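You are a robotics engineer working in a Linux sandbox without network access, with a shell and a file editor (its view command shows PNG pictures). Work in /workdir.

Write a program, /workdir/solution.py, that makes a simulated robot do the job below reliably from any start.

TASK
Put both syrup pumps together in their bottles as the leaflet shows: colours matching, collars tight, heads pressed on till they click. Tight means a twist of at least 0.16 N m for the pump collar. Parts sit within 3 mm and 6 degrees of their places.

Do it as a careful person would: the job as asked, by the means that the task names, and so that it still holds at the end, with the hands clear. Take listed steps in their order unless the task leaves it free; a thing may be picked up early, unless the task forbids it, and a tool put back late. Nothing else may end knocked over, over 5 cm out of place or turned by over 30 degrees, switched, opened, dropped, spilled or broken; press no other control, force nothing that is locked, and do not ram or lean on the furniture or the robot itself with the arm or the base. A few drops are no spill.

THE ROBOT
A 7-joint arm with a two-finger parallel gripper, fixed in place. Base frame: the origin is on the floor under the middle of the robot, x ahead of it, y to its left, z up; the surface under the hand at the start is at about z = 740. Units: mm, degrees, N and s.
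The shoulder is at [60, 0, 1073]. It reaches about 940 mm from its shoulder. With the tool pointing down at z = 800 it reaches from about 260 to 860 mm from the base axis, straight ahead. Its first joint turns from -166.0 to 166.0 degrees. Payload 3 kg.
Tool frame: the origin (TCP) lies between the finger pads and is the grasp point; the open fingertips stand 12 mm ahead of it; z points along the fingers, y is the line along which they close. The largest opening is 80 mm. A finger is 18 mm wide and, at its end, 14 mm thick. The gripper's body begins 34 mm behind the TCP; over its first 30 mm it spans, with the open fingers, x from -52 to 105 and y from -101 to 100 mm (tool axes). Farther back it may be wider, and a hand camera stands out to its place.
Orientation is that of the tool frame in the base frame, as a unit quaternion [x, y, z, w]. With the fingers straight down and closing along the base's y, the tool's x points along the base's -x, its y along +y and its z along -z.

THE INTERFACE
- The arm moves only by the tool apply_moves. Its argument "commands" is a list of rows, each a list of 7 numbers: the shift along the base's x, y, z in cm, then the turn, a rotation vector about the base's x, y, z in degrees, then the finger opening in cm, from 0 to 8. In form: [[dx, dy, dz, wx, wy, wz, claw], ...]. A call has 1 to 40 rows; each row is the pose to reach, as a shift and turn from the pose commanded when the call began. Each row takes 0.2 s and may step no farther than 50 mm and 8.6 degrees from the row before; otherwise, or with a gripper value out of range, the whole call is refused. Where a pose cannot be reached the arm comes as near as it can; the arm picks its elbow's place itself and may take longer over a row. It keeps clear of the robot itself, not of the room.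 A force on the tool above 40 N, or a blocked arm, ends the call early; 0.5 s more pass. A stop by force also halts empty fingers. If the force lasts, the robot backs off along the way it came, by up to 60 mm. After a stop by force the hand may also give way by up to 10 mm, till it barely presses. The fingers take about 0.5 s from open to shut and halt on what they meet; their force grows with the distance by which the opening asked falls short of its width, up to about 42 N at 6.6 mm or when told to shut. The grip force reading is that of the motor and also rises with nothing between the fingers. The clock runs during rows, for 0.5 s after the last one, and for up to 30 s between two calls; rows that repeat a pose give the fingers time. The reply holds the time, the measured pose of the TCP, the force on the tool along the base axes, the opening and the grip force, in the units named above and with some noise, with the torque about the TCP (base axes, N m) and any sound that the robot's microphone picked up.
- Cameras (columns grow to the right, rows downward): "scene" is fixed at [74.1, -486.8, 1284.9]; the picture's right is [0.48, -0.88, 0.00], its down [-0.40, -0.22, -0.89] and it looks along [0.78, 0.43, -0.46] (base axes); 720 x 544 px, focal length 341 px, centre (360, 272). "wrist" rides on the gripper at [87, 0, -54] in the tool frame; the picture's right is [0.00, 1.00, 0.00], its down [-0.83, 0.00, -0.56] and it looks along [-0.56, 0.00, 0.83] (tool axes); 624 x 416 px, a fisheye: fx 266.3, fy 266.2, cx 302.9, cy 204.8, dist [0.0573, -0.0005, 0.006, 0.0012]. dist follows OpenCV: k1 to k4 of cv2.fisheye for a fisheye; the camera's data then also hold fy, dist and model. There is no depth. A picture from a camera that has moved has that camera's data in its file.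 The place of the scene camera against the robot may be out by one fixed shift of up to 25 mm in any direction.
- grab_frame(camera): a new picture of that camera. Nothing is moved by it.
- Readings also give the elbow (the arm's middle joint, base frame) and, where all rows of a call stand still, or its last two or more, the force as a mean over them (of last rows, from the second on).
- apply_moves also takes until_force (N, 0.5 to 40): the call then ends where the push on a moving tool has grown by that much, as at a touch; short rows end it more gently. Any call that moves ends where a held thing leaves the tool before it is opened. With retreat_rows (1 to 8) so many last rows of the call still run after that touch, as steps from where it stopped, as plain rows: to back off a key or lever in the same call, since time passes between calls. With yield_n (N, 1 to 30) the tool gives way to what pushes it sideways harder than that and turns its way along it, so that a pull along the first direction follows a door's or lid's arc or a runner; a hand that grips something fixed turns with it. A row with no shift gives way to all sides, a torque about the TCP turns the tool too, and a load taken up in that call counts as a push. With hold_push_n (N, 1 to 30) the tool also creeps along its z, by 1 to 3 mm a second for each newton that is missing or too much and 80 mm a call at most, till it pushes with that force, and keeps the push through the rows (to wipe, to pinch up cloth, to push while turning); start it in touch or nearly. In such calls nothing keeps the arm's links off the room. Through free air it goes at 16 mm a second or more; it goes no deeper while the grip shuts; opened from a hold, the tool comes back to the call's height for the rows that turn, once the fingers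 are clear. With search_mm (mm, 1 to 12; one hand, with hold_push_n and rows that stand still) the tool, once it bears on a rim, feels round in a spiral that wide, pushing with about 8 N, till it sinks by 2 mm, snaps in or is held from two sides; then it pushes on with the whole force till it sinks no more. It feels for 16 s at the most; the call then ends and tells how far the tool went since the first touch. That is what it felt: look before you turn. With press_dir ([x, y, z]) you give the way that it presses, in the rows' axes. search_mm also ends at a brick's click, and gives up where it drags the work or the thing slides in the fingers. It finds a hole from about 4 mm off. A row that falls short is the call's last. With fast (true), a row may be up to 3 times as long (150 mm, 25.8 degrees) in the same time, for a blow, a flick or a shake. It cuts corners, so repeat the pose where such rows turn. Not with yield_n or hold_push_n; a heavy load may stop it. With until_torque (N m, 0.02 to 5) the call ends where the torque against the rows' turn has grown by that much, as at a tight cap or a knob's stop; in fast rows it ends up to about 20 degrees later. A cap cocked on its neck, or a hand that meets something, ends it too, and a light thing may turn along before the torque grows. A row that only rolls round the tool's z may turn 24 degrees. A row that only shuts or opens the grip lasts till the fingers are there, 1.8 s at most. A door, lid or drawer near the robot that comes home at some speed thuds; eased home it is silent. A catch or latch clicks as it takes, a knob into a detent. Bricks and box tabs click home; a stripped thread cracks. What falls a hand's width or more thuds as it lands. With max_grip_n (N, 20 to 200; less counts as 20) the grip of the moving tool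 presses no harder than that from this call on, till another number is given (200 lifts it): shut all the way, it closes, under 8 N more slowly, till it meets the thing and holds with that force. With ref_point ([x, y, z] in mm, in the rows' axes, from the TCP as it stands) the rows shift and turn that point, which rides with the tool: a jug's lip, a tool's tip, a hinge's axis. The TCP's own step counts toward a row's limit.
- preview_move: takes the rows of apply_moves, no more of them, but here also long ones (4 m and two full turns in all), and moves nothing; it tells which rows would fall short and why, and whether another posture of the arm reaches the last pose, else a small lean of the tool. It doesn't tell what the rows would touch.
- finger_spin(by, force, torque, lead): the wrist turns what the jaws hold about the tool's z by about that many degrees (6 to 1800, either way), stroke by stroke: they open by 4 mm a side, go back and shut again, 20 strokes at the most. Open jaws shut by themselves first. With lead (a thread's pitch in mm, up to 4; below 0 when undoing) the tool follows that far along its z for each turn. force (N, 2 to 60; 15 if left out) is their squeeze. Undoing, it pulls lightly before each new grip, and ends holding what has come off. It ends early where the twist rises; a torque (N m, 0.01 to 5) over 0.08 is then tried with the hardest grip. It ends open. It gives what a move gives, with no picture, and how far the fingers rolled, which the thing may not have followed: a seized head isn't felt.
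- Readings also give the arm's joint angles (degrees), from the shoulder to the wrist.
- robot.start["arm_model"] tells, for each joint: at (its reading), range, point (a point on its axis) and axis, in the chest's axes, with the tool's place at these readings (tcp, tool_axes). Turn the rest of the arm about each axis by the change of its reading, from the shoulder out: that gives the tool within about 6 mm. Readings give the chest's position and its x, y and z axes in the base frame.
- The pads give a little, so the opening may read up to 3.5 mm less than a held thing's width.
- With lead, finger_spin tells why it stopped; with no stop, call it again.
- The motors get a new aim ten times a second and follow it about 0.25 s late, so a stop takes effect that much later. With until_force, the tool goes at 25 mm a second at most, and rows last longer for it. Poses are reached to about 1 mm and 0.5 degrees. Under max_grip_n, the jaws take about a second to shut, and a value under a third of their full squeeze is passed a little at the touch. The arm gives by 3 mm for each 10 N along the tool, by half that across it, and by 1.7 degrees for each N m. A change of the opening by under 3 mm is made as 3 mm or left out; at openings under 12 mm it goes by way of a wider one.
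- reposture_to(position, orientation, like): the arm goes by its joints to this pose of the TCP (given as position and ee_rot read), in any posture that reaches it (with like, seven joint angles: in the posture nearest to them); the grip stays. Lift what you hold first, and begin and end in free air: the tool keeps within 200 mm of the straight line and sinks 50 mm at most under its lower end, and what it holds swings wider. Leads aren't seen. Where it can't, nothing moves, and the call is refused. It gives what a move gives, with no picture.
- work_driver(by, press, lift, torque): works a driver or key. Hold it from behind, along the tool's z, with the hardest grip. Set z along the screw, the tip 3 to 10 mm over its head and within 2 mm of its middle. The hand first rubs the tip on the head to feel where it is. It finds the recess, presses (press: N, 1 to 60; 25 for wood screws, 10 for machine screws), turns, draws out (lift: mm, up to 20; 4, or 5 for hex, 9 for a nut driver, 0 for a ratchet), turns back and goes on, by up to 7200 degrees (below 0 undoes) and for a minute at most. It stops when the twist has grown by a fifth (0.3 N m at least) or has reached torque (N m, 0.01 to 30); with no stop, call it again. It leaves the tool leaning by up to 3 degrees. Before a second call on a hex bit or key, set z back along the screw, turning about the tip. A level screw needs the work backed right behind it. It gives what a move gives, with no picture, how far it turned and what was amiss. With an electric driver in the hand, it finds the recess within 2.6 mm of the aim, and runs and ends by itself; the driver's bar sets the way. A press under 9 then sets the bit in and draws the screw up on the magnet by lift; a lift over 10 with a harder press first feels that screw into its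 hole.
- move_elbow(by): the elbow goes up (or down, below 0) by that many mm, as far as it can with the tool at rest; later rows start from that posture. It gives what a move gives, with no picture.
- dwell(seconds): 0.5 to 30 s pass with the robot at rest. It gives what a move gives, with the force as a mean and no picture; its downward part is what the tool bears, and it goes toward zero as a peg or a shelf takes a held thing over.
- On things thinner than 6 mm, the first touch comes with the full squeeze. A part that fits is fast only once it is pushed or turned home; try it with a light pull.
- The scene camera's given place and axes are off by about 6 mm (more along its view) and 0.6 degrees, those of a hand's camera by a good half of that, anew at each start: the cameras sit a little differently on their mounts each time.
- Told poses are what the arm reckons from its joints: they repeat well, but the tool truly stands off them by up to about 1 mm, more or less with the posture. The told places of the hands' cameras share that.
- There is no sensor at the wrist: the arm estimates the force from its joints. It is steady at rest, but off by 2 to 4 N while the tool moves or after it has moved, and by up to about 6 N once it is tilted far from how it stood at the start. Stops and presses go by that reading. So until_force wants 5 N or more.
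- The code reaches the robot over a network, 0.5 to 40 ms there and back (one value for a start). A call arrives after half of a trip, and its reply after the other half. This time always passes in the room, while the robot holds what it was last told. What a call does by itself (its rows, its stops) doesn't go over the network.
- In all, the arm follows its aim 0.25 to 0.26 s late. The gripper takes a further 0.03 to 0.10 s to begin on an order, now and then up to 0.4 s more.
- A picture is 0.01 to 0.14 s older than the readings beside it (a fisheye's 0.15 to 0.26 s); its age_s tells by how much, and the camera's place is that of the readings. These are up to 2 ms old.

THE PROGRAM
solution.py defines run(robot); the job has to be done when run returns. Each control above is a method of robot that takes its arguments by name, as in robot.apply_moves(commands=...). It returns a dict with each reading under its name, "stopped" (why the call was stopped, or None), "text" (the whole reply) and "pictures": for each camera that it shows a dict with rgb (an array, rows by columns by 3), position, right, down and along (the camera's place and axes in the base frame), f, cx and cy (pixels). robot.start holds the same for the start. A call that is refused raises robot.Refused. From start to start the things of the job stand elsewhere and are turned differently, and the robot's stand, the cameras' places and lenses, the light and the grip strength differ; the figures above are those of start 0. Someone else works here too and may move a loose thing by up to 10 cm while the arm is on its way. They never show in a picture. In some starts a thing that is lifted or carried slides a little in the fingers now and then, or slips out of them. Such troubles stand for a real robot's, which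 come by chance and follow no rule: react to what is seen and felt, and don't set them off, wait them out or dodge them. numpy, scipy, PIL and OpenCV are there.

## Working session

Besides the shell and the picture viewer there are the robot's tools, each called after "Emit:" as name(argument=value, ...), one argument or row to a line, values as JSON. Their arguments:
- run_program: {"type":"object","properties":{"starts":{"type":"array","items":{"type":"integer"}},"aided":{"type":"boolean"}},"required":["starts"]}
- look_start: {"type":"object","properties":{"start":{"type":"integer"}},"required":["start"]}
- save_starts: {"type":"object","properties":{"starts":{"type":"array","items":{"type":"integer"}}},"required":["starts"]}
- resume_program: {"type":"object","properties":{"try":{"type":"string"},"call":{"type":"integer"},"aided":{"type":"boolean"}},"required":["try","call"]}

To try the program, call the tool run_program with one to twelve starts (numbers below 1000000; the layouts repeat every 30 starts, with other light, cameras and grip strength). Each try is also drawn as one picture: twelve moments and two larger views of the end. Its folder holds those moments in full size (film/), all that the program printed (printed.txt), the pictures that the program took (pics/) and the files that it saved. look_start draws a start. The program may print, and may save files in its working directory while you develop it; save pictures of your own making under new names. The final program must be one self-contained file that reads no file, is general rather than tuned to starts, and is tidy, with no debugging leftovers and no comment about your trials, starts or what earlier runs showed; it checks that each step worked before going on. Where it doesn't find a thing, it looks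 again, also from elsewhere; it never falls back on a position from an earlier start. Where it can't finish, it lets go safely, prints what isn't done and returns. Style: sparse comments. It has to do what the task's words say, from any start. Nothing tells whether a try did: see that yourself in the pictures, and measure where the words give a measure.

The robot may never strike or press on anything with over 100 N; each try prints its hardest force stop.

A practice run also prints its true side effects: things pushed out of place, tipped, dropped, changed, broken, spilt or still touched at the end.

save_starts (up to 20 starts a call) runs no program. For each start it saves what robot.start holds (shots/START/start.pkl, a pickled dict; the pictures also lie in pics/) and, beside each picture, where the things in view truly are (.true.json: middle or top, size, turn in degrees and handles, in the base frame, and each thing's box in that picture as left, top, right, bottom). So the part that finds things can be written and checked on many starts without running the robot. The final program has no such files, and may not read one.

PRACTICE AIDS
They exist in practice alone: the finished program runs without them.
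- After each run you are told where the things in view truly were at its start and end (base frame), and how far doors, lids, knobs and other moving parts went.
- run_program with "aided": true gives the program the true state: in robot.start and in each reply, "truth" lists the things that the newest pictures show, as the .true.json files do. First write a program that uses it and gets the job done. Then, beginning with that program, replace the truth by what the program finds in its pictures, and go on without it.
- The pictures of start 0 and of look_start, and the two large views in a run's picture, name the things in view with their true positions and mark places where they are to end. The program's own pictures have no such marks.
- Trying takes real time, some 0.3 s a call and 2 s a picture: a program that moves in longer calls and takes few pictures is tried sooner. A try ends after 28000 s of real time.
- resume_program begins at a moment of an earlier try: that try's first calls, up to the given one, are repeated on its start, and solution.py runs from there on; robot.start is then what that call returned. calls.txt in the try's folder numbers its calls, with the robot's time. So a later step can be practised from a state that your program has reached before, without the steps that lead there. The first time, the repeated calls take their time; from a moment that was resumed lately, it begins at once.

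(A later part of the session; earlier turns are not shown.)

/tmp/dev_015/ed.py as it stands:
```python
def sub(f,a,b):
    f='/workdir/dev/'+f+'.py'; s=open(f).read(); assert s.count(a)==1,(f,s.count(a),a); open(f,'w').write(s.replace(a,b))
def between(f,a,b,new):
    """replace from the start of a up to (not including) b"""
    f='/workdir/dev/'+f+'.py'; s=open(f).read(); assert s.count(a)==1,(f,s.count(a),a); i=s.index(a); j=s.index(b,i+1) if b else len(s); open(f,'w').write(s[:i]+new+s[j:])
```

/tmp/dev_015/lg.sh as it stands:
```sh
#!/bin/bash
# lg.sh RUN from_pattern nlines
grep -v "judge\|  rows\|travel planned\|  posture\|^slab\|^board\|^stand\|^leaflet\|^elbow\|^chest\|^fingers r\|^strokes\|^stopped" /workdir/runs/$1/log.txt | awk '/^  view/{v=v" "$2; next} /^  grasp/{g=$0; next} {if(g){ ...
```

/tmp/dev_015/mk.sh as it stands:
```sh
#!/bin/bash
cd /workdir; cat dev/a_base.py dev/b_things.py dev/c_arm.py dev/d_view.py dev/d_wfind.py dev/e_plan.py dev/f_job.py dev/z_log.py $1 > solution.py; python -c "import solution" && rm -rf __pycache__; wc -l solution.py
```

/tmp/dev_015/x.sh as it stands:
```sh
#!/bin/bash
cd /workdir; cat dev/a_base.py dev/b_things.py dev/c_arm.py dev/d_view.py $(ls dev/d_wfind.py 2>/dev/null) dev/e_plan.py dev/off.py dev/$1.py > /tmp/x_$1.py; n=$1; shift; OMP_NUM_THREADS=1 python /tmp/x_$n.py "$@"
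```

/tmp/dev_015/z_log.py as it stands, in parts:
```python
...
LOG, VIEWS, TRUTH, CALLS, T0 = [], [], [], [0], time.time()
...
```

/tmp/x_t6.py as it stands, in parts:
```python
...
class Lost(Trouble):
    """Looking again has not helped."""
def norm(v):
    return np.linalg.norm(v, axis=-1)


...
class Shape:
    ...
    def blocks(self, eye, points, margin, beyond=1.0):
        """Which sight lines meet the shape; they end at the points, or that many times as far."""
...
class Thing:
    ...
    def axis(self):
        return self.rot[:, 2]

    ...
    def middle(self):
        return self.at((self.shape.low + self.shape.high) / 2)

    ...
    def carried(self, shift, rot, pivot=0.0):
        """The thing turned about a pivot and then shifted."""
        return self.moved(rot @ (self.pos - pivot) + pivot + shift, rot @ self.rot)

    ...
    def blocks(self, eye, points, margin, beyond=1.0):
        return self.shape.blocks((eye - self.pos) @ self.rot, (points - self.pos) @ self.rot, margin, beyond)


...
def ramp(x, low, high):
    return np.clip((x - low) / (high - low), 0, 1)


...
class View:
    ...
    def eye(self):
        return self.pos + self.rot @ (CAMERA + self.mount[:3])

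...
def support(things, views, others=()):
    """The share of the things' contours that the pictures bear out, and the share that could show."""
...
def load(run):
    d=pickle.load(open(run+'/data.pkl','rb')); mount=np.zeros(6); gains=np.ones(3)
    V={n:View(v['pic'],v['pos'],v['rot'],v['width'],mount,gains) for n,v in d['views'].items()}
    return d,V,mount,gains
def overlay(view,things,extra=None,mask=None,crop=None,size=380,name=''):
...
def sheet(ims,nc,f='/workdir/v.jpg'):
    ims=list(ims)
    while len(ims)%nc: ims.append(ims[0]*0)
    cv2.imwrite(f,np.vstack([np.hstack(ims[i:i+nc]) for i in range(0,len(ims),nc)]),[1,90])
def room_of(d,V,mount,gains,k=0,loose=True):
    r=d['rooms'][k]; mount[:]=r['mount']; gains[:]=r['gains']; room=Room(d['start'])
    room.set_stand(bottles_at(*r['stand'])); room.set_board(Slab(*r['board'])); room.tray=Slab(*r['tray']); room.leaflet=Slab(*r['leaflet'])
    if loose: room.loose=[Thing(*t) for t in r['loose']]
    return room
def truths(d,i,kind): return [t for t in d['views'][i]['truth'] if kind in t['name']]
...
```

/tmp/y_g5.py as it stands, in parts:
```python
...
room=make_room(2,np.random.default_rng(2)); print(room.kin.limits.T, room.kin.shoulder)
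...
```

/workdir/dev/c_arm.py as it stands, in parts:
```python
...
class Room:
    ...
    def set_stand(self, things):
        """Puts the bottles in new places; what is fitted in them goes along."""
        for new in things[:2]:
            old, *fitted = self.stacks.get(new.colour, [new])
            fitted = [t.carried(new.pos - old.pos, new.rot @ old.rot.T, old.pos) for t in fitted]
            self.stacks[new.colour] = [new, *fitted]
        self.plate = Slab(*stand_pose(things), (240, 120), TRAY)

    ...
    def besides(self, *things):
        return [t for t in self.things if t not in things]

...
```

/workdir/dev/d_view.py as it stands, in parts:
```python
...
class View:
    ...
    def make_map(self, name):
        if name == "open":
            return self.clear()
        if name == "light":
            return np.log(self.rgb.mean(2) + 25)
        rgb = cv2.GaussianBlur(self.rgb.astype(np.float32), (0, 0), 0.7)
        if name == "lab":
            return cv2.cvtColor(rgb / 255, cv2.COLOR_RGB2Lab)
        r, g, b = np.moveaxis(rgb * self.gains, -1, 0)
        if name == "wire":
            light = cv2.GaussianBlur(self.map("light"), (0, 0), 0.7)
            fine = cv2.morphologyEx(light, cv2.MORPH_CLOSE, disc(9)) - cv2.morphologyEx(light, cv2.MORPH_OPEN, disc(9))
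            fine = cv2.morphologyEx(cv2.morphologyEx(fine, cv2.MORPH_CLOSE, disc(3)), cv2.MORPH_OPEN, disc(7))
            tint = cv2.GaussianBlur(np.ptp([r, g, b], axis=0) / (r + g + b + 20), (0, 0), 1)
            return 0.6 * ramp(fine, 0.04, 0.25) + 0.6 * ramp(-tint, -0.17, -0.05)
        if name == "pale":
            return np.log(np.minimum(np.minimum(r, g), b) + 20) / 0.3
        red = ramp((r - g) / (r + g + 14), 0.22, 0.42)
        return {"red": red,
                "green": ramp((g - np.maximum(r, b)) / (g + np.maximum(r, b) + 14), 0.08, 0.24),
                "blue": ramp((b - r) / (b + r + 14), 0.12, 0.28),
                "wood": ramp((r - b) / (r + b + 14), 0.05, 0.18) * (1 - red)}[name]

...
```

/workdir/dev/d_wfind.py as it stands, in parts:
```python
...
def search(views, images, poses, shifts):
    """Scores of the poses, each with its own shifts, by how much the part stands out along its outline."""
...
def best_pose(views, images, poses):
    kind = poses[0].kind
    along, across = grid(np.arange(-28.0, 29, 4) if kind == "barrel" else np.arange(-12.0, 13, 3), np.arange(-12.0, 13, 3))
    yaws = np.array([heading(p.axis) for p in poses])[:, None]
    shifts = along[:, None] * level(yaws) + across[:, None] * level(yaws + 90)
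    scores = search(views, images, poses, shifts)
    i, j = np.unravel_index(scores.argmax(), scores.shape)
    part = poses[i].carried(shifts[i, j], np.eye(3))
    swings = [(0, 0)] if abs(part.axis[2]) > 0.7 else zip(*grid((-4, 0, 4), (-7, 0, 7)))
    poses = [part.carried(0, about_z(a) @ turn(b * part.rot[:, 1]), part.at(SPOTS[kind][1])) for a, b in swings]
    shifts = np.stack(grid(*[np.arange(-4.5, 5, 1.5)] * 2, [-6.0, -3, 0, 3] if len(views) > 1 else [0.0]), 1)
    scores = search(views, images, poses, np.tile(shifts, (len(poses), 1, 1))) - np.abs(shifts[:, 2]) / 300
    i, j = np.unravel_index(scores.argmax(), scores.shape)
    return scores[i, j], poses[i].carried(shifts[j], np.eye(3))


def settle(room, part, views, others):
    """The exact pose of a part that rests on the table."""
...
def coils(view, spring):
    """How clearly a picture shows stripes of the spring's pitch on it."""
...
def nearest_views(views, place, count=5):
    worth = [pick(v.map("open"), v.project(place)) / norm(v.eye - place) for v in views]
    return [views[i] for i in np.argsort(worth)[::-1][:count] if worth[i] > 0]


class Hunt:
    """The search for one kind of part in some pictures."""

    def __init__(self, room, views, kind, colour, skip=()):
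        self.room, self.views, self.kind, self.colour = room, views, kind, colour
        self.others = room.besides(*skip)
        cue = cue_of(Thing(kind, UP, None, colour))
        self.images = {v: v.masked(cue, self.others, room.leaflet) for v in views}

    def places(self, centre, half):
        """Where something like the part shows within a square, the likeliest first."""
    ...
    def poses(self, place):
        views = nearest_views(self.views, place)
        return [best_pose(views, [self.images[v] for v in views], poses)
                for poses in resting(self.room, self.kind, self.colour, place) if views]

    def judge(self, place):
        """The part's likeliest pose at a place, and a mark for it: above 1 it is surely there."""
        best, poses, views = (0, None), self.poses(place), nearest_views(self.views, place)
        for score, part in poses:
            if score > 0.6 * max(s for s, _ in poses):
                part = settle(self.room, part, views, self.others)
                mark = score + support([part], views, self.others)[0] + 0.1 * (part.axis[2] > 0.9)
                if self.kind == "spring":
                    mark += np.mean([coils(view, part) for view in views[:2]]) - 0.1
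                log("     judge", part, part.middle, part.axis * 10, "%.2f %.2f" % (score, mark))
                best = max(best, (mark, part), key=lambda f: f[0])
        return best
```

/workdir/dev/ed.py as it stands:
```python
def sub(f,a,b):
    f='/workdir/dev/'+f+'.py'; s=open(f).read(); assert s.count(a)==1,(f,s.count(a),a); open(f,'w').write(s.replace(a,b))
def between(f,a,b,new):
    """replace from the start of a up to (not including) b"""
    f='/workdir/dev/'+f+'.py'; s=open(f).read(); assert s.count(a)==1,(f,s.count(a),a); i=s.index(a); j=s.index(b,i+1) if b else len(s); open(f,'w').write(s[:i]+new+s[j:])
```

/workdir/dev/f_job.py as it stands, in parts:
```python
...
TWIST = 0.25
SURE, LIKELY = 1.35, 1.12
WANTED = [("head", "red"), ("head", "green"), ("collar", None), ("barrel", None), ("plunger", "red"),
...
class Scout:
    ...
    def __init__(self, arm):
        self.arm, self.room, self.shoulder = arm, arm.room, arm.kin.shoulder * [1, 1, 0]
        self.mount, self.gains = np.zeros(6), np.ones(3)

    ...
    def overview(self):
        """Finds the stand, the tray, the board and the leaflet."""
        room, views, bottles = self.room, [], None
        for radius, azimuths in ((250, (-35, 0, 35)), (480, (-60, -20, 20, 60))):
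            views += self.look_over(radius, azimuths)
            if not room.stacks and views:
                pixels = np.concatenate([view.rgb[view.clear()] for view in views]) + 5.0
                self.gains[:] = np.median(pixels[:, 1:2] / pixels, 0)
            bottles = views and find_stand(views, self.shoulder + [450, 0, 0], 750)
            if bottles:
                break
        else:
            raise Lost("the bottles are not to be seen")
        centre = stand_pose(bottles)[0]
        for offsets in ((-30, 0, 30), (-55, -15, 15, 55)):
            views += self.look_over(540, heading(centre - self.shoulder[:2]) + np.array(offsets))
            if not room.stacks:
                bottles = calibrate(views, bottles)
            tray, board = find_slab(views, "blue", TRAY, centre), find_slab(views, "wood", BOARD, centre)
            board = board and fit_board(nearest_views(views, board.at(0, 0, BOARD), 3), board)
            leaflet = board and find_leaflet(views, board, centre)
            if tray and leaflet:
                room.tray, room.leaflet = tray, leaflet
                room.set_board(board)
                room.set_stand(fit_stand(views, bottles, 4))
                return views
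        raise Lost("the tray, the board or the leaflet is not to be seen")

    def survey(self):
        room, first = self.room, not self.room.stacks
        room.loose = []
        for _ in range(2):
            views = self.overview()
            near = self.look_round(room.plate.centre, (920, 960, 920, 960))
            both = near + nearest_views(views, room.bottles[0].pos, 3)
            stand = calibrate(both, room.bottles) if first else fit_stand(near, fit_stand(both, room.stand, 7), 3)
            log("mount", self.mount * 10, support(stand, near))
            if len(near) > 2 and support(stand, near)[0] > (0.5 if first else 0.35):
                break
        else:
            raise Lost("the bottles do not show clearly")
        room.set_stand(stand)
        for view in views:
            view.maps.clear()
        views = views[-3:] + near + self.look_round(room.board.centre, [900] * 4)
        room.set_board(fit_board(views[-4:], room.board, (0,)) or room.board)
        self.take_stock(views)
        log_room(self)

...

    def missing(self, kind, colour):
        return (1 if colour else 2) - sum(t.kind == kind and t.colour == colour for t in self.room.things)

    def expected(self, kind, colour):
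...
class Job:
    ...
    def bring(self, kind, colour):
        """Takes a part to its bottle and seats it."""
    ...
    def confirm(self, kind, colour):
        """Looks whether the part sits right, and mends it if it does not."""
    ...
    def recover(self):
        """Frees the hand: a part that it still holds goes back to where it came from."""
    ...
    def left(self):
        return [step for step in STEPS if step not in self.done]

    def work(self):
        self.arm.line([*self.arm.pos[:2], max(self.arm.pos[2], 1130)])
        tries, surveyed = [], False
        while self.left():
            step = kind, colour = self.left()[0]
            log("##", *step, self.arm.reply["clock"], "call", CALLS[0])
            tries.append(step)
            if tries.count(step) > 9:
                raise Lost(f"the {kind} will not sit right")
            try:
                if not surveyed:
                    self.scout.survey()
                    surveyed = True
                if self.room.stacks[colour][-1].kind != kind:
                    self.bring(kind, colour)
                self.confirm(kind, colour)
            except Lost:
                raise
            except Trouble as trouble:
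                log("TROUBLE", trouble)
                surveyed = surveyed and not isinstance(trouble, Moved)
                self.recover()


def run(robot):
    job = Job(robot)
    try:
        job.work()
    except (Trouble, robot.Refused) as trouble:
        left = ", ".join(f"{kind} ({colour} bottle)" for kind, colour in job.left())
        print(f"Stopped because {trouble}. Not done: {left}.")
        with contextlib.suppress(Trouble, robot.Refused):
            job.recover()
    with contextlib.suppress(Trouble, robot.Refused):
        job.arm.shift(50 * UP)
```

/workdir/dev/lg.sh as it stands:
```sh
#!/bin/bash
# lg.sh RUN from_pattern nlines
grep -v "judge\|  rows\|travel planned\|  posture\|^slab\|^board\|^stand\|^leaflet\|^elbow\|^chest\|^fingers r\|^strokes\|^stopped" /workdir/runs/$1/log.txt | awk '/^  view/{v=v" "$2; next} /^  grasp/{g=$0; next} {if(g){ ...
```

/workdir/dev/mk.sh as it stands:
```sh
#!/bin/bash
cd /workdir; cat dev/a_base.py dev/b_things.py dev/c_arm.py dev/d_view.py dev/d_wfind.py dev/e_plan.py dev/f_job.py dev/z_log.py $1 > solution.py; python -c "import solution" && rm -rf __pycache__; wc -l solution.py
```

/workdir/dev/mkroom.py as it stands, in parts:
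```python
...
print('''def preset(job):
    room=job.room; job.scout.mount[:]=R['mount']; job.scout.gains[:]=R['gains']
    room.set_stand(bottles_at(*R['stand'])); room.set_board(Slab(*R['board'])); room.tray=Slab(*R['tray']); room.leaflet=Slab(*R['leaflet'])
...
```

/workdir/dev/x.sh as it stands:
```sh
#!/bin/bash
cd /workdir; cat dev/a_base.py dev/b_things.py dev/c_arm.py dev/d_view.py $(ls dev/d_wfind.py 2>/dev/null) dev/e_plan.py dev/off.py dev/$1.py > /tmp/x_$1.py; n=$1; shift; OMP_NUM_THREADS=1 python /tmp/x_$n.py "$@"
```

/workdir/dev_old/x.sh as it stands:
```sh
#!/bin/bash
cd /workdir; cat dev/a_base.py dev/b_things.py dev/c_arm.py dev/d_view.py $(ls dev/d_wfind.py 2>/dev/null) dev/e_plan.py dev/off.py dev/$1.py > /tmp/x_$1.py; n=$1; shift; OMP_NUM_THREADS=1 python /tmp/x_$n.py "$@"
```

```bash
cd /workdir/dev; python - <<'E'
from ed import *
between('f_job','        tries, surveyed = [], False','def run(','''        tries, surveyed, troubled = [], False, False
        while self.left():
            step = kind, colour = self.left()[0]
            log("##", *step, self.arm.reply["clock"], "call", CALLS[0])
            tries.append(step)
            if tries.count(step) > 9:
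                raise Lost(f"the {kind} will not sit right")
            try:
                if troubled:
                    self.recover()
                if not surveyed:
                    self.scout.survey()
                surveyed, troubled = True, False
                if self.room.stacks[colour][-1].kind != kind:
                    self.bring(kind, colour)
                self.confirm(kind, colour)
            except Lost:
                raise
            except Trouble as trouble:
                log("TROUBLE", trouble)
                surveyed, troubled = surveyed and not isinstance(trouble, Moved), True


''')
sub('f_job','self.mount, self.gains = np.zeros(6), np.ones(3)','self.mount, self.gains, self.calibrated = np.zeros(6), np.ones(3), False')
sub('f_job','''            if not room.stacks and views:''','''            if not self.calibrated and views:''')
sub('f_job','''            if not room.stacks:
                bottles = calibrate''','''            if not self.calibrated:
                bottles = calibrate''')
sub('f_job','room, first = self.room, not self.room.stacks','room, first = self.room, not self.calibrated')
sub('f_job','''        room.set_stand(stand)
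''','''        room.set_stand(stand)
        self.calibrated = True
''')
sub('mkroom',"job.scout.gains[:]=R['gains']","job.scout.gains[:]=R['gains']; job.scout.calibrated=True")
E
cd ..; cat > dev/t6.py <<'E'
def log(*a): pass
for r in ('015_start0','015_start1','015_start2','015_start7'):
    d,V,mount,gains=load('runs/'+r); room=room_of(d,V,mount,gains); room.loose=[t for t in room.loose if t.kind!='spring']
    vs=[V[i] for i in range(3,14)]; T={tuple(t['centre']):t for i in range(14) for t in truths(d,i,'spring')}
    h=Hunt(room,vs,'spring',None); print(r,[(k,t['tilt']) for k,t in T.items()])
    for p in h.places(room.board.centre,320)[:6]:
        views=nearest_views(vs,p); e=min(norm(p-np.array(k)) for k in T)
        for score,part in h.poses(p):
            part=settle(room,part,views,h.others)
            print('  ',p,'TRUE' if e<12 else '    ','up ' if part.axis[2]>.9 else 'lie','score %.2f sup %.2f'%(score,support([part],views,h.others)[0]),'coils',' '.join('%.2f@%d'%(coils(v,part),norm(v.eye-p)) for v in views[:4]))
E
dev/x.sh t6
```

```text
015_start0 [((632.0, -247.0, 764.0), 0), ((522.0, -228.0, 764.0), 0)]
   [ 631.7 -247.4  764. ] TRUE lie score 0.45 sup 0.39 coils 0.20@197 0.16@203 0.27@204 0.16@209
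   [ 631.7 -247.4  764. ] TRUE up  score 0.75 sup 0.85 coils 0.10@197 0.09@203 0.12@204 0.11@209
   [ 520.7 -227.4  764. ] TRUE lie score 0.36 sup 0.52 coils 0.14@189 0.20@216 0.12@236 0.16@261
   [ 520.7 -227.4  764. ] TRUE up  score 0.42 sup 0.64 coils 0.11@189 0.25@216 0.12@236 0.16@261
   [ 773.2 -288.4  756.7]      lie score 0.24 sup 0.45 coils 0.13@243 0.11@281 0.10@300 0.12@467
   [ 773.2 -288.4  756.7]      up  score 0.10 sup 0.14 coils 0.16@243 0.11@281 0.09@300 0.12@467
   [ 774.7 -353.4  753.7]      lie score 0.24 sup 0.44 coils 0.14@279 0.12@283 0.09@325 0.11@483
   [ 774.7 -353.4  753.7]      up  score 0.09 sup 0.16 coils 0.13@279 0.11@283 0.08@325 0.11@483
   [ 776.8 -268.8  747.7]      lie score 0.21 sup 0.42 coils 0.29@229 0.12@245 0.16@292 0.13@304
   [ 776.8 -268.8  747.7]      up  score 0.10 sup 0.14 coils 0.00@229 0.15@245 0.11@292 0.11@304
   [ 780.2 -200.9  747.7]      lie score 0.22 sup 0.43 coils 0.12@253 0.12@302 0.13@314 0.05@427
   [ 780.2 -200.9  747.7]      up  score 0.09 sup 0.17 coils 0.16@253 0.12@302 0.07@314 0.09@427
015_start1 [((502.0, -82.0, 755.0), 0), ((644.0, -149.0, 764.0), 0)]
   [ 644.1 -148.2  764. ] TRUE lie score 0.36 sup 0.45 coils 0.21@193 0.23@218 0.20@218 0.20@244
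   [ 644.1 -148.2  764. ] TRUE up  score 0.52 sup 0.91 coils 0.04@193 0.11@218 0.14@218 0.15@244
   [830.1  -6.2 750.7]      lie score 0.23 sup 0.42 coils 0.14@244 0.09@257 0.09@318 0.07@326
   [830.1  -6.2 750.7]      up  score 0.11 sup 0.11 coils 0.07@244 0.08@257 0.08@318 0.07@326
   [831.6 -62.2 747.7]      lie score 0.23 sup 0.37 coils 0.31@236 0.13@253 0.09@305 0.13@317
   [831.6 -62.2 747.7]      up  score 0.09 sup 0.08 coils 0.13@236 0.09@253 0.07@305 0.08@317
   [ 823.1 -107.7  756.7]      lie score 0.21 sup 0.35 coils 0.08@256 0.10@280 0.08@309 0.04@458
   [ 823.1 -107.7  756.7]      up  score 0.08 sup 0.12 coils 0.13@256 0.11@280 0.08@309 0.07@458
   [824.6 -81.2 756.7]      lie score 0.20 sup 0.34 coils 0.08@247 0.09@288 0.11@307 0.07@441
   [824.6 -81.2 756.7]      up  score 0.08 sup 0.13 coils 0.11@247 0.06@288 0.08@307 0.08@441
   [502.6 -81.2 749. ] TRUE lie score 0.19 sup 0.32 coils 0.28@260 0.10@294 0.09@325 0.08@434
   [502.6 -81.2 749. ] TRUE up  score 0.22 sup 0.52 coils 0.31@260 0.17@294 0.16@325 0.03@434
015_start2 [((576.0, -153.0, 764.0), 0), ((678.0, -204.0, 764.0), 0)]
   [ 678.1 -204.8  761. ] TRUE lie score 0.45 sup 0.31 coils 0.26@192 0.19@213 0.34@219 0.25@240
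   [ 678.1 -204.8  761. ] TRUE up  score 0.70 sup 0.85 coils 0.07@192 0.21@213 0.27@219 0.30@240
   [ 576.6 -154.3  764. ] TRUE lie score 0.40 sup 0.40 coils 0.17@224 0.28@260 0.19@284 0.12@406
   [ 576.6 -154.3  764. ] TRUE up  score 0.60 sup 0.77 coils 0.42@224 0.56@260 0.45@284 0.02@406
   [551.6 -28.3 747.7]      lie score 0.29 sup 0.57 coils 0.10@278 0.10@310 0.17@353 0.11@375
   [551.6 -28.3 747.7]      up  score 0.22 sup 0.17 coils 0.19@278 0.14@310 0.20@353 0.09@375
   [548.4 -15.5 747.7]      lie score 0.30 sup 0.56 coils 0.10@283 0.10@320 0.17@361 0.11@369
   [548.4 -15.5 747.7]      up  score 0.22 sup 0.17 coils 0.19@283 0.14@320 0.21@361 0.09@369
   [716.4   6.5 750.7]      lie score 0.25 sup 0.50 coils 0.25@252 0.25@294 0.24@295 0.22@304
   [716.4   6.5 750.7]      up  score 0.16 sup 0.29 coils 0.23@252 0.17@294 0.11@295 0.07@304
   [ 736.1 -295.8  750.7]      lie score 0.22 sup 0.37 coils 0.21@221 0.08@229 0.09@285 0.09@302
   [ 736.1 -295.8  750.7]      up  score 0.08 sup 0.08 coils 0.06@221 0.12@229 0.11@285 0.11@302
015_start7 [((463.0, -239.0, 764.0), 0), ((620.0, -348.0, 764.0), 0)]
   [ 618.8 -348.7  764. ] TRUE lie score 0.44 sup 0.42 coils 0.19@196 0.19@197 0.45@249 0.25@258
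   [ 618.8 -348.7  764. ] TRUE up  score 0.81 sup 0.87 coils 0.13@196 0.13@197 0.49@249 0.48@258
   [ 462.8 -239.7  764. ] TRUE lie score 0.31 sup 0.31 coils 0.28@224 0.22@270 0.30@292 0.35@374
   [ 462.8 -239.7  764. ] TRUE up  score 0.50 sup 0.63 coils 0.57@224 0.48@270 0.25@292 0.42@374
   [ 453.3 -131.7  750.7]      lie score 0.27 sup 0.38 coils 0.17@280 0.18@295 0.14@312 0.21@348
   [ 453.3 -131.7  750.7]      up  score 0.18 sup 0.19 coils 0.21@280 0.14@295 0.12@312 0.12@348
   [ 452.8 -129.7  750.7]      lie score 0.26 sup 0.37 coils 0.18@281 0.16@296 0.14@311 0.18@350
   [ 452.8 -129.7  750.7]      up  score 0.18 sup 0.18 coils 0.21@281 0.16@296 0.08@311 0.14@350
   [ 767.3 -138.7  750.7]      lie score 0.26 sup 0.39 coils 0.19@276 0.13@313 0.19@342 0.13@405
   [ 767.3 -138.7  750.7]      up  score 0.11 sup 0.08 coils 0.16@276 0.15@313 0.13@342 0.13@405
   [ 575.8 -101.7  744.7]      lie score 0.20 sup 0.35 coils 0.13@226 0.10@232 0.17@302 0.18@302
   [ 575.8 -101.7  744.7]      up  score 0.08 sup 0.10 coils 0.12@226 0.16@232 0.17@302 0.12@302
```

```bash
cd /workdir/dev; python - <<'E'
from ed import *
sub('d_wfind','''    i, j = np.unravel_index(scores.argmax(), scores.shape)
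    return scores[i, j], poses[i].carried(shifts[j], np.eye(3))
''','''    i, j = np.unravel_index(scores.argmax(), scores.shape)
    score, part = scores[i, j], poses[i].carried(shifts[j], np.eye(3))
    if kind == "spring" and abs(part.axis[2]) < 0.7:
        # a long edge scores as well beyond the ends
        score -= max(0, search(views, images, [part], np.outer([-32, 32], part.axis)[None]).max())
    return score, part
''')
sub('d_view','0.6 * ramp(fine, 0.04, 0.25)','0.6 * ramp(fine, *FINE)')
E
cd ..; cat > dev/t6.py <<'E'
def log(*a): pass
for FINE in ((0.04,0.25),(0.04,0.15),(0.03,0.11)):
  print(FINE)
  for r in ('015_start0','015_start1','015_start2','015_start7'):
    d,V,mount,gains=load('runs/'+r); room=room_of(d,V,mount,gains); room.loose=[t for t in room.loose if t.kind!='spring']
    vs=[V[i] for i in range(3,14)]; T={tuple(t['centre']):t for i in range(14) for t in truths(d,i,'spring')}
    h=Hunt(room,vs,'spring',None); o=[]
    for p in h.places(room.board.centre,320)[:6]:
        e=min(norm(p-np.array(k)) for k in T); m,part=h.judge(p)
        o.append('%s%s %.2f/%.2f'%('T' if e<12 else 'f','u' if part.axis[2]>.9 else 'l',max(s for s,_ in h.poses(p)),m))
    print('  ',r,' | '.join(o))
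E
dev/x.sh t6
```

```text
(0.04, 0.25)
   015_start0 Tu 0.75/1.69 | Tu 0.42/1.24 | fl 0.14/0.67
   015_start1 Tu 0.52/1.50 | Tu 0.22/0.98
   015_start2 Tu 0.70/1.69 | Tu 0.60/1.86 | fl 0.22/0.73 | fu 0.16/0.65 | fl 0.22/0.75 | fl 0.13/0.25
   015_start7 Tu 0.81/1.82 | Tu 0.50/1.65 | fl 0.12/0.57 | fu 0.18/0.54 | fu 0.18/0.55
(0.04, 0.15)
   015_start0 Tu 0.84/1.78 | Tu 0.50/1.32 | fu 0.14/0.42 | fl 0.16/0.67
   015_start1 Tu 0.62/1.60 | Tu 0.33/1.08 | fl 0.21/0.72
   015_start2 Tu 0.80/1.78 | Tu 0.64/1.90 | fl 0.24/0.78 | fl 0.25/0.76 | fl 0.19/0.70 | fl 0.15/0.55
   015_start7 Tu 0.87/1.88 | Tu 0.56/1.71 | fu 0.19/1.16 | fu 0.18/0.52
(0.03, 0.11)
   015_start0 Tu 0.86/1.80 | Tu 0.55/1.37 | fu 0.15/0.42 | fu 0.12/0.40
   015_start1 Tu 0.67/1.65 | Tu 0.39/1.14 | fl 0.19/0.70 | fl 0.20/0.49 | fu 0.16/0.40 | fu 0.15/0.32
   015_start2 Tu 0.80/1.79 | Tu 0.59/1.85 | fl 0.29/0.81 | fl 0.26/0.77 | fu 0.26/0.71 | fl 0.20/0.63
   015_start7 Tu 0.83/1.84 | Tu 0.51/1.66 | fl 0.16/0.66 | fu 0.20/0.54 | fu 0.16/0.48
```

```bash
cd /workdir/dev; python - <<'E'
from ed import *
sub('d_view','ramp(fine, *FINE)','ramp(fine, 0.04, 0.15)')
sub('d_wfind','for view in views[:2]]) - 0.1','for view in views[:2]]) + 0.2')
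sub('d_wfind','above 1 it is surely there','the higher, the surer it is there')
sub('f_job','SURE, LIKELY = 1.35, 1.12','SURE, LIKELY = 1.4, 1.22')
E
cd ..; cat > dev/t6.py <<'E'
r='015_start7'
d,V,mount,gains=load('runs/'+r); room=room_of(d,V,mount,gains); room.loose=[t for t in room.loose if t.kind!='spring']
vs=[V[i] for i in range(3,14)]
h=Hunt(room,vs,'spring',None); p=h.places(room.board.centre,320)[2]; print(p); m,part=h.judge(p)
sheet([overlay(v,[part],crop=(p,60),size=300) for v in nearest_views(vs,p)[:4]],4)
E
dev/x.sh t6; grep -h "^found" runs/015_*/log.txt | awk '{k=$2; if($2=="red"||$2=="green")k=$3; for(i=1;i<=NF;i++) if($i=="err") print k,$(i-1)}' | sort | awk '{a[$1]=a[$1]" "$2} END{for(k in a) print k,a[k]}'
```

```text
[ 752.3 -110.2  755. ]
     judge spring [ 761.  -102.7  755. ] [ 0.  0. 10.] 0.19 1.46
barrel  1.42 1.47 1.51 1.56 1.66 1.69 1.77 1.79 1.80 1.83 1.84
plunger  1.58 1.60 1.60 1.68 1.71 1.73 1.78 1.79 1.85 1.86 1.89
spring  1.30 1.50 1.53 1.65 1.69 1.69 1.82 1.86 1.96
head  1.40 1.40 1.41 1.42 1.56 1.58 1.58 1.77 1.82 1.83
collar  1.17 1.64 1.70 1.71 1.72 1.75 1.77 1.80 1.87 1.93 1.95
```

View /workdir/v.jpg

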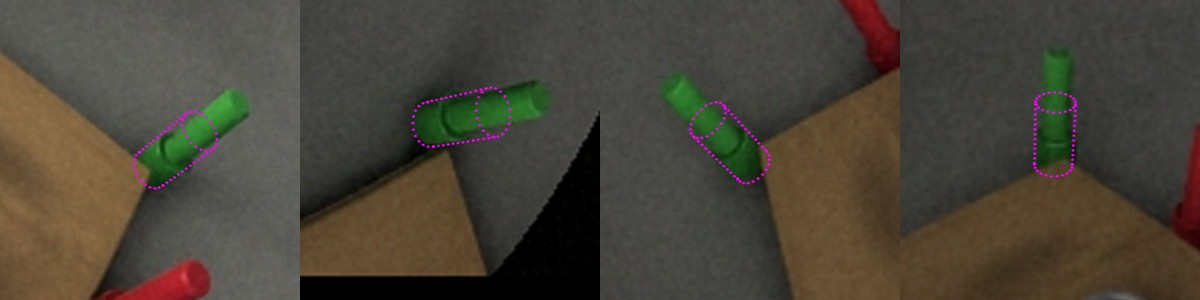

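```bash
cd /workdir/dev; python - <<'E'
from ed import *
sub('d_wfind','''                mark = score + support(''','''                if any(t.blocks(part.middle, part.middle[None] + 0.1, 1)[0] for t in self.room.loose):
                    continue
                mark = score + support(''')
sub('d_wfind','''kind, colour, skip=()):
        self.room, self.views, self.kind, self.colour = room, views, kind, colour
        self.others = room.besides(*skip)
''','''kind, colour):
        self.room, self.views, self.kind, self.colour, self.others = room, views, kind, colour, room.things
''')
E
cd ..; dev/x.sh t6 2>&1 | head -3; dev/mk.sh
```

```text
[ 752.3 -110.2  755. ]
Traceback (most recent call last):
  File "/tmp/x_t6.py", line 1288, in <module>
1799 solution.py
```

Emit:
run_program(
  starts=[1,2,7,6,10,8],
  aided=true,
)

```text
start 1: the program ran to its end; ended at 414 s after 195 calls; force stops 0; side effects: none; picture: runs/016_start1/film.png
truly, at the start (base frame, mm): syrup stand middle [698.0, 214.0, 803.0], turned 170.0 degrees; pump barrel middle [717.0, -203.0, 760.0], turned -117.0 degrees; pump spring middle [502.0, -82.0, 755.0], turned 89.0 degrees; red plunger middle [775.0, -183.0, 774.0], turned 102.0 degrees; pump barrel middle [631.0, -86.0, 761.0], turned 70.0 degrees; pump spring middle [644.0, -149.0, 764.0], turned 179.0 degrees; green plunger middle [786.0, -232.0, 774.0], turned 9.0 degrees; pump collar middle [720.0, 430.0, 760.0], turned 90.0 degrees; red pump head middle [605.0, 530.0, 756.0], turned 90.0 degrees; pump collar middle [720.0, 530.0, 760.0], turned 90.0 degrees; green pump head middle [605.0, 430.0, 756.0], turned 90.0 degrees; syrup pump leaflet middle [388.0, 190.0, 873.0], turned 92.0 degrees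; pump tray middle [660.0, 480.0, 746.0], turned 90.0 degrees
truly, at the end (base frame, mm): syrup stand middle [698.0, 214.0, 803.0], turned 170.0 degrees; pump barrel middle [759.0, 203.0, 819.0], turned 174.0 degrees; pump spring middle [759.0, 204.0, 853.0], turned 50.0 degrees; red plunger middle [868.0, 208.0, 747.0], turned 139.0 degrees; pump barrel middle [638.0, 224.0, 819.0], turned 50.0 degrees; green plunger middle [786.0, -232.0, 774.0], turned 9.0 degrees; pump collar middle [720.0, 430.0, 760.0], turned 90.0 degrees; red pump head middle [605.0, 530.0, 756.0], turned 90.0 degrees; pump collar middle [720.0, 530.0, 760.0], turned 90.0 degrees; green pump head middle [605.0, 430.0, 756.0], turned 90.0 degrees; pump tray middle [660.0, 480.0, 746.0], turned 90.0 degrees; drying board middle [672.0, -91.0, 782.0], turned 89.0 degrees; syrup pump leaflet middle [388.0, 190.0, 873.0], turned 92.0 degrees
Stopped because there is no way to take the plunger. Not done: plunger (red bottle), plunger (green bottle), collar (red bottle), collar (green bottle), head (red bottle), head (green bottle).
DROP stopped in row 7: the held thing left the tool; the commanded pose is now the measured one [695.2  -8.5 9
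TROUBLE the barrel slipped out
DROP stopped in row 7: the held thing left the tool; the commanded pose is now the measured one [750.   61.4 9
TROUBLE the spring slipped out
DROP stopped in row 9: the held thing left the tool; the commanded pose is now the measured one [771.3 165.9 9
TROUBLE the red plunger is not on its bottle real 737

start 2: the program ran to its end; ended at 1032 s after 438 calls; force stops 0; side effects: none; picture: runs/016_start2/film.png
truly, at the start (base frame, mm): syrup stand middle [734.0, 134.0, 803.0], turned -173.0 degrees; pump barrel middle [754.0, -28.0, 761.0], turned -144.0 degrees; pump spring middle [576.0, -153.0, 764.0], turned -71.0 degrees; red plunger middle [784.0, -238.0, 774.0], turned 175.0 degrees; pump barrel middle [726.0, -125.0, 764.0], turned 40.0 degrees; pump spring middle [678.0, -204.0, 764.0], turned 74.0 degrees; green plunger middle [838.0, -121.0, 774.0], turned 154.0 degrees; pump collar middle [770.0, 380.0, 760.0], turned 90.0 degrees; red pump head middle [655.0, 480.0, 756.0], turned 90.0 degrees; pump collar middle [770.0, 480.0, 760.0], turned 90.0 degrees; green pump head middle [655.0, 380.0, 756.0], turned 90.0 degrees; syrup pump leaflet middle [438.0, 154.0, 873.0], turned 91.0 degrees
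truly, at the end (base frame, mm): syrup stand middle [734.0, 134.0, 803.0], turned -173.0 degrees; red plunger middle [796.0, 141.0, 893.0], turned -176.0 degrees; pump collar middle [795.0, 142.0, 871.0], turned 100.0 degrees; red pump head middle [794.0, 156.0, 917.0], turned -174.0 degrees; pump collar middle [672.0, 127.0, 871.0], turned 99.0 degrees; green pump head middle [671.0, 142.0, 917.0], turned -174.0 degrees; syrup pump leaflet middle [438.0, 154.0, 873.0], turned 91.0 degrees; drying board middle [709.0, -157.0, 782.0], turned 94.0 degrees; pump tray middle [710.0, 430.0, 746.0], turned 90.0 degrees
TROUBLE the barrel is no longer where it was
TROUBLE the fingers missed the barrel
TROUBLE the fingers missed the barrel
TROUBLE the fingers missed the barrel
TROUBLE the fingers missed the barrel
TROUBLE the spring is no longer where it was
  MEND
  MEND real 1904

start 7: the program ran to its end; ended at 619 s after 253 calls; force stops 0; side effects: none; picture: runs/016_start7/film.png
truly, at the start (base frame, mm): syrup stand middle [562.0, 42.0, 803.0], turned -72.0 degrees; pump barrel middle [662.0, -245.0, 760.0], turned -63.0 degrees; pump spring middle [463.0, -239.0, 764.0], turned -31.0 degrees; red plunger middle [769.0, -171.0, 765.0], turned 38.0 degrees; pump barrel middle [536.0, -388.0, 761.0], turned -38.0 degrees; pump spring middle [620.0, -348.0, 764.0], turned 79.0 degrees; green plunger middle [763.0, -101.0, 765.0], turned -168.0 degrees; pump collar middle [670.0, 280.0, 760.0], turned 90.0 degrees; red pump head middle [555.0, 380.0, 756.0], turned 90.0 degrees; pump collar middle [670.0, 380.0, 760.0], turned 90.0 degrees; green pump head middle [555.0, 280.0, 756.0], turned 90.0 degrees; drying board middle [610.0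, -250.0, 782.0], turned 90.0 degrees; syrup pump leaflet middle [334.0, 71.0, 873.0], turned 90.0 degrees
truly, at the end (base frame, mm): syrup stand middle [562.0, 42.0, 803.0], turned -72.0 degrees; red plunger middle [544.0, 101.0, 893.0], turned 10.0 degrees; pump collar middle [543.0, 101.0, 871.0], turned 37.0 degrees; red pump head middle [530.0, 97.0, 918.0], turned -73.0 degrees; pump collar middle [581.0, -17.0, 871.0], turned 95.0 degrees; green pump head middle [567.0, -21.0, 917.0], turned -73.0 degrees; syrup pump leaflet middle [334.0, 71.0, 873.0], turned 90.0 degrees; drying board middle [610.0, -250.0, 782.0], turned 90.0 degrees
  SEARCH 896.2 [  1.    1.4 896.3] None
  SEARCH 860.4 [ -0.8  -0.6 860.4] stopped in row 5: it sank and bears again, or is held from two sides; the c real 1243

start 6: the program ran to its end; ended at 848 s after 328 calls; force stops 0; side effects: none; picture: runs/016_start6/film.png
truly, at the start (base frame, mm): syrup stand middle [659.0, 93.0, 803.0], turned -82.0 degrees; pump barrel middle [492.0, -126.0, 754.0], turned 143.0 degrees; pump spring middle [713.0, -273.0, 764.0], turned -163.0 degrees; red plunger middle [916.0, -173.0, 765.0], turned -84.0 degrees; pump barrel middle [541.0, -330.0, 761.0], turned -96.0 degrees; pump spring middle [643.0, -158.0, 764.0], turned -15.0 degrees; green plunger middle [784.0, -267.0, 774.0], turned -73.0 degrees; pump collar middle [720.0, 330.0, 760.0], turned 90.0 degrees; red pump head middle [605.0, 430.0, 756.0], turned 90.0 degrees; pump collar middle [720.0, 430.0, 760.0], turned 90.0 degrees; green pump head middle [605.0, 330.0, 756.0], turned 90.0 degrees; syrup pump leaflet middle [386.0, 100.0, 873.0], turned 90.0 degrees; pump tray middle [660.0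, 380.0, 746.0], turned 90.0 degrees
truly, at the end (base frame, mm): syrup stand middle [659.0, 93.0, 803.0], turned -82.0 degrees; red plunger middle [651.0, 154.0, 893.0], turned -47.0 degrees; pump collar middle [651.0, 155.0, 871.0], turned 70.0 degrees; red pump head middle [636.0, 152.0, 918.0], turned -82.0 degrees; pump collar middle [667.0, 32.0, 871.0], turned 85.0 degrees; green pump head middle [653.0, 30.0, 918.0], turned -82.0 degrees; syrup pump leaflet middle [386.0, 101.0, 873.0], turned 91.0 degrees; drying board middle [661.0, -198.0, 782.0], turned 90.0 degrees
TROUBLE the barrel is not on its bottle
TROUBLE the collar is no longer where it was real 1614

start 10: the program ran to its end; ended at 605 s after 250 calls; force stops 0; side effects: none; picture: runs/016_start10/film.png
truly, at the start (base frame, mm): syrup stand middle [632.0, 43.0, 803.0], turned 165.0 degrees; pump barrel middle [486.0, -258.0, 761.0], turned -180.0 degrees; pump spring middle [559.0, -205.0, 764.0], turned -177.0 degrees; red plunger middle [721.0, -288.0, 774.0], turned -119.0 degrees; pump barrel middle [556.0, -288.0, 761.0], turned 168.0 degrees; pump spring middle [645.0, -412.0, 747.0], turned -172.0 degrees; green plunger middle [770.0, -309.0, 765.0], turned -48.0 degrees; pump collar middle [670.0, 280.0, 760.0], turned 90.0 degrees; red pump head middle [555.0, 380.0, 756.0], turned 90.0 degrees; pump collar middle [670.0, 380.0, 760.0], turned 90.0 degrees; green pump head middle [555.0, 280.0, 756.0], turned 90.0 degrees; drying board middle [610.0, -250.0, 782.0], turned 90.0 degrees; syrup pump leaflet middle [339.0, 16.0, 873.0], turned 90.0 degrees
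truly, at the end (base frame, mm): syrup stand middle [632.0, 42.0, 803.0], turned 165.0 degrees; red plunger middle [692.0, 26.0, 893.0], turned -74.0 degrees; green plunger middle [573.0, 58.0, 893.0], turned -33.0 degrees; pump collar middle [692.0, 27.0, 870.0], turned 60.0 degrees; red pump head middle [696.0, 40.0, 918.0], turned 165.0 degrees; pump collar middle [572.0, 58.0, 871.0], turned 63.0 degrees; green pump head middle [576.0, 72.0, 918.0], turned 166.0 degrees; syrup pump leaflet middle [339.0, 16.0, 873.0], turned 90.0 degrees; pump tray middle [610.0, 330.0, 746.0], turned 90.0 degrees; drying board middle [610.0, -250.0, 782.0], turned 90.0 degrees
 real 1231

start 8: the program ran to its end; ended at 650 s after 262 calls; force stops 0; side effects: none; picture: runs/016_start8/film.png
truly, at the start (base frame, mm): syrup stand middle [693.0, -38.0, 803.0], turned -175.0 degrees; pump barrel middle [660.0, 378.0, 761.0], turned -10.0 degrees; pump spring middle [715.0, 319.0, 764.0], turned -55.0 degrees; red plunger middle [556.0, 75.0, 747.0], turned -177.0 degrees; pump barrel middle [833.0, 268.0, 762.0], turned 78.0 degrees; green plunger middle [456.0, 302.0, 765.0], turned 166.0 degrees; pump collar middle [630.0, -280.0, 760.0], turned -90.0 degrees; red pump head middle [745.0, -380.0, 756.0], turned -90.0 degrees; pump collar middle [630.0, -380.0, 760.0], turned -90.0 degrees; green pump head middle [745.0, -280.0, 756.0], turned -90.0 degrees; drying board middle [690.0, 250.0, 782.0], turned -90.0 degrees
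truly, at the end (base frame, mm): syrup stand middle [693.0, -37.0, 803.0], turned -175.0 degrees; red plunger middle [755.0, -30.0, 893.0], turned -28.0 degrees; pump collar middle [755.0, -31.0, 871.0], turned -64.0 degrees; red pump head middle [754.0, -15.0, 918.0], turned -175.0 degrees; pump collar middle [631.0, -42.0, 871.0], turned -35.0 degrees; green pump head middle [630.0, -27.0, 918.0], turned -175.0 degrees; syrup pump leaflet middle [950.0, -40.0, 873.0], turned -90.0 degrees; drying board middle [690.0, 250.0, 782.0], turned -90.0 degrees; pump tray middle [690.0, -330.0, 746.0], turned -90.0 degrees
  MOVE [862.7 261.9 761.6] 23.6 [648.6 240.5 771.7] real 1315
```

```bash
cd /workdir; dev/lg.sh 016_start1 '## plunger red' 22 150; echo; dev/lg.sh 016_start2 '## barrel red' 62 150 | grep -v "^found\|^mount"
```

```text
## plunger red 350.6 call 163
 grasp red plunger cost 0.4 lean 0.0 h 42.0 open 29.0 [774.7 -182.5 791.] [0. 0. -10.] [-9.7 -2.6 0.]
 before grasp [0.5 0. -0.1] [0. -0.2 0.] 0.90 1.00 err [0.2 0.5 -0.4] tilt 0 yaw 102.0 <v 48>
 held [-0.4 0. 42.5] [0. 0. -10.] 10.0
DROP stopped in row 9: the held thing left the tool; the commanded pose is now the measured one [771.3 165.9 985.1] 0.0
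 follow [0.2 0.3 0.] [0.1 -0.2 0.] 0.68 <v 49 50 51 52>
 inspect red plunger [-0.3 0.1 10.8] [-0.4 0.1 0.] 0.39 err [-109.1 -4.1 156.5] tilt 95 yaw 139.0
TROUBLE the red plunger is not on its bottle
## plunger red 382.9 call 182
found red plunger [867.9 209.3 747.2] [-6.6 -7.5 -0.7] 1.62 err [-0.1 1.3 0.2] tilt 95 yaw 139.0 <v 53 54 55 56>

## barrel red 1.3 call 1
 grasp barrel cost 14.6 lean 75.0 h -25.0 open 41.6 [740.9 -10.6 764.9] [1.5 -2.1 -9.7] [5.7 -7.8 2.6]
 before grasp [-0.7 -0.9 -0.] [-0. -0. 4.1] 0.07 1.00 err [65. -31.9 2.7] tilt 85 yaw -130.0 <v 14>
TROUBLE the barrel is no longer where it was
## barrel red 96.3 call 36
 grasp barrel cost 14.2 lean 75.0 h -27.0 open 41.6 [743.5 -11. 764.9] [1.5 -2.1 -9.7] [5.7 -7.8 2.6]
 before grasp [-0.2 0.5 -0.1] [-0. -0. 0.2] 0.83 1.00 err [-0.8 0.3 -1.] tilt 90 yaw -144.0 <v 31>
 held [-27.1 0. -2.6] [-9.7 -0. -2.6] 22.7
 in hand [-0.2 -0.3 -0.2] [-0.1 0.2 0.3] 0.93 err [-0.5 0.7 0.7] tilt 0 yaw -163.0 nominal err [-0.6 1. 0.5] tilt 0 yaw -163.0 <v 32>
 stack [-0. 0. 0.] 0.79 0.36
 lowered to 904.8 [1.7 -0.7 0.6] 22.7
 follow [-0.2 0.1 0.] [-0.1 -0.2 0.] 0.81 <v 33 34 35>
 inspect barrel [0.4 -1. -0.4] [0.1 -0.1 0.] 0.85 err [0.1 -0.4 -0.4] tilt 0 yaw -164.0
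## barrel green 242.3 call 94
 grasp barrel cost 14.4 lean 55.0 h -16.6 open 48.5 [683.9 -112.1 767.] [-4.8 1.3 -8.7] [-8.2 2.7 5.]
 before grasp [0.3 0.1 -0.] [-0.1 -0.1 -0.] 0.83 0.98 err [-0.2 0.2 -1.] tilt 85 yaw -130.0 <v 36>
 held [-16. 0. -6.2] [-8.2 0. -5.8] 26.8
TROUBLE the fingers missed the barrel
## barrel green 252.2 call 99
 grasp barrel cost 15.4 lean 55.0 h -16.7 open 45.1 [685.2 -114.2 766.5] [-4.7 1.7 -8.7] [-8.1 3.2 5.]
 before grasp [0.1 0. 0.] [-0. -0. -0.1] 0.89 0.78 err [0.4 -0.1 -0.7] tilt 85 yaw -124.0 <v 41>
 held [-15.6 -0. -6.9] [-8.2 0. -5.7] 25.0
TROUBLE the fingers missed the barrel
## barrel green 289.6 call 115
 grasp barrel cost 15.1 lean 55.0 h -18.7 open 45.1 [684.2 -113.5 766.5] [-4.7 1.6 -8.7] [-8.1 3.1 5.]
 before grasp [0.1 0.3 0.] [-0. -0. -0.1] 0.87 0.77 err [-0.1 0.4 -0.8] tilt 85 yaw -123.0 <v 46>
 held [-17.2 0. -7.8] [-8.2 0. -5.8] 25.0
TROUBLE the fingers missed the barrel
## barrel green 333.3 call 135
 grasp barrel cost 15.1 lean 55.0 h -18.7 open 45.1 [684. -114.3 766.5] [-4.7 1.6 -8.7] [-8.1 3. 5.]
 before grasp [0.1 -0.1 0.] [-0. -0. -0.] 0.89 0.76 err [-0.3 -0.8 -0.6] tilt 85 yaw -123.0 <v 51>
 held [-17.2 -0. -7.4] [-8.2 0. -5.8] 25.0
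TROUBLE the fingers missed the barrel
## barrel green 374.9 call 154
 grasp barrel cost 14.7 lean -55.0 h -18.3 open 45.1 [684.9 -115.1 771.9] [-4.8 1.6 -8.6] [8.1 -3. -5.1]
 before grasp [-0.4 0.5 -0.1] [-0. -0.1 -0.1] 0.84 0.95 err [-0. -0.2 -0.6] tilt 85 yaw -123.0 <v 56>
```

```bash
cd /workdir; cat > dev/t6.py <<'E'
d,V,mount,gains=load('runs/016_start2'); room=room_of(d,V,mount,gains)
last=None
for i in range(0,60):
    s=[(np.round(t['centre']).tolist(),t['yaw'],t['tilt']) for t in truths(d,i,'barrel')]
    if s!=last and s: print(i,s); last=s
print([(t.kind,t.middle) for t in room.loose if t.kind=='barrel'])
sheet([overlay(V[i],[t for t in room.loose if t.kind=='barrel'],name=str(i)) for i in (13,14,31,41)],2)
E
dev/x.sh t6 | cut -c1-150 | head -30;  dev/lg.sh 016_start2 '## barrel green 374' 9 150
```

```text
0 [([754.0, -28.0, 761.0], -144.0, 90), ([726.0, -125.0, 764.0], 40.0, 88)]
14 [([756.0, -27.0, 761.0], -144.0, 90), ([660.0, -95.0, 761.0], -130.0, 85)]
32 [([797.0, 140.0, 944.0], -163.0, 0), ([660.0, -95.0, 761.0], -130.0, 85)]
33 [([796.0, 141.0, 819.0], -164.0, 0), ([660.0, -95.0, 761.0], -130.0, 85)]
37 [([796.0, 141.0, 819.0], -164.0, 0), ([659.0, -99.0, 761.0], -124.0, 85)]
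42 [([796.0, 141.0, 819.0], -164.0, 0), ([660.0, -100.0, 761.0], -123.0, 85)]
52 [([796.0, 141.0, 819.0], -164.0, 0), ([660.0, -101.0, 761.0], -123.0, 85)]
57 [([796.0, 141.0, 819.0], -164.0, 0), ([674.0, 123.0, 945.0], 160.0, 7)]
58 [([796.0, 141.0, 819.0], -164.0, 0), ([673.0, 127.0, 819.0], 160.0, 0)]
[('barrel', array([ 725.7, -125.9,  763.7])), ('barrel', array([753.9, -28.4, 760.5]))]
## barrel green 374.9 call 154
found barrel [660.4 -101.8 760.4] [8.7 -4.8 0.8] 1.65 err [0.4 -0.8 -0.6] tilt 85 yaw -123.0 <v 52 53 54 55>
 grasp barrel cost 14.7 lean -55.0 h -18.3 open 45.1 [684.9 -115.1 771.9] [-4.8 1.6 -8.6] [8.1 -3. -5.1]
 before grasp [-0.4 0.5 -0.1] [-0. -0.1 -0.1] 0.84 0.95 err [-0. -0.2 -0.6] tilt 85 yaw -123.0 <v 56>
 held [20.2 0. -3.1] [8.2 -0. -5.7] 24.0
 in hand [-0.8 -0. -1.6] [-0. 2.1 -0.] 0.67 err [-1.5 4.3 0.4] tilt 7 yaw 160.0 nominal err [-1.4 4.3 0.1] tilt 7 yaw 160.0 <v 57>
 SLID? [-0.7 0.1 -1.6] [0. 5.8 0.1] 0.84 err [-0.3 1.4 0.7] tilt 7 yaw 160.0
 stack [0. 0. 0.] 0.00 0.00
 lowered to 898.5 [1.7 0.3 0.9] 22.3
```

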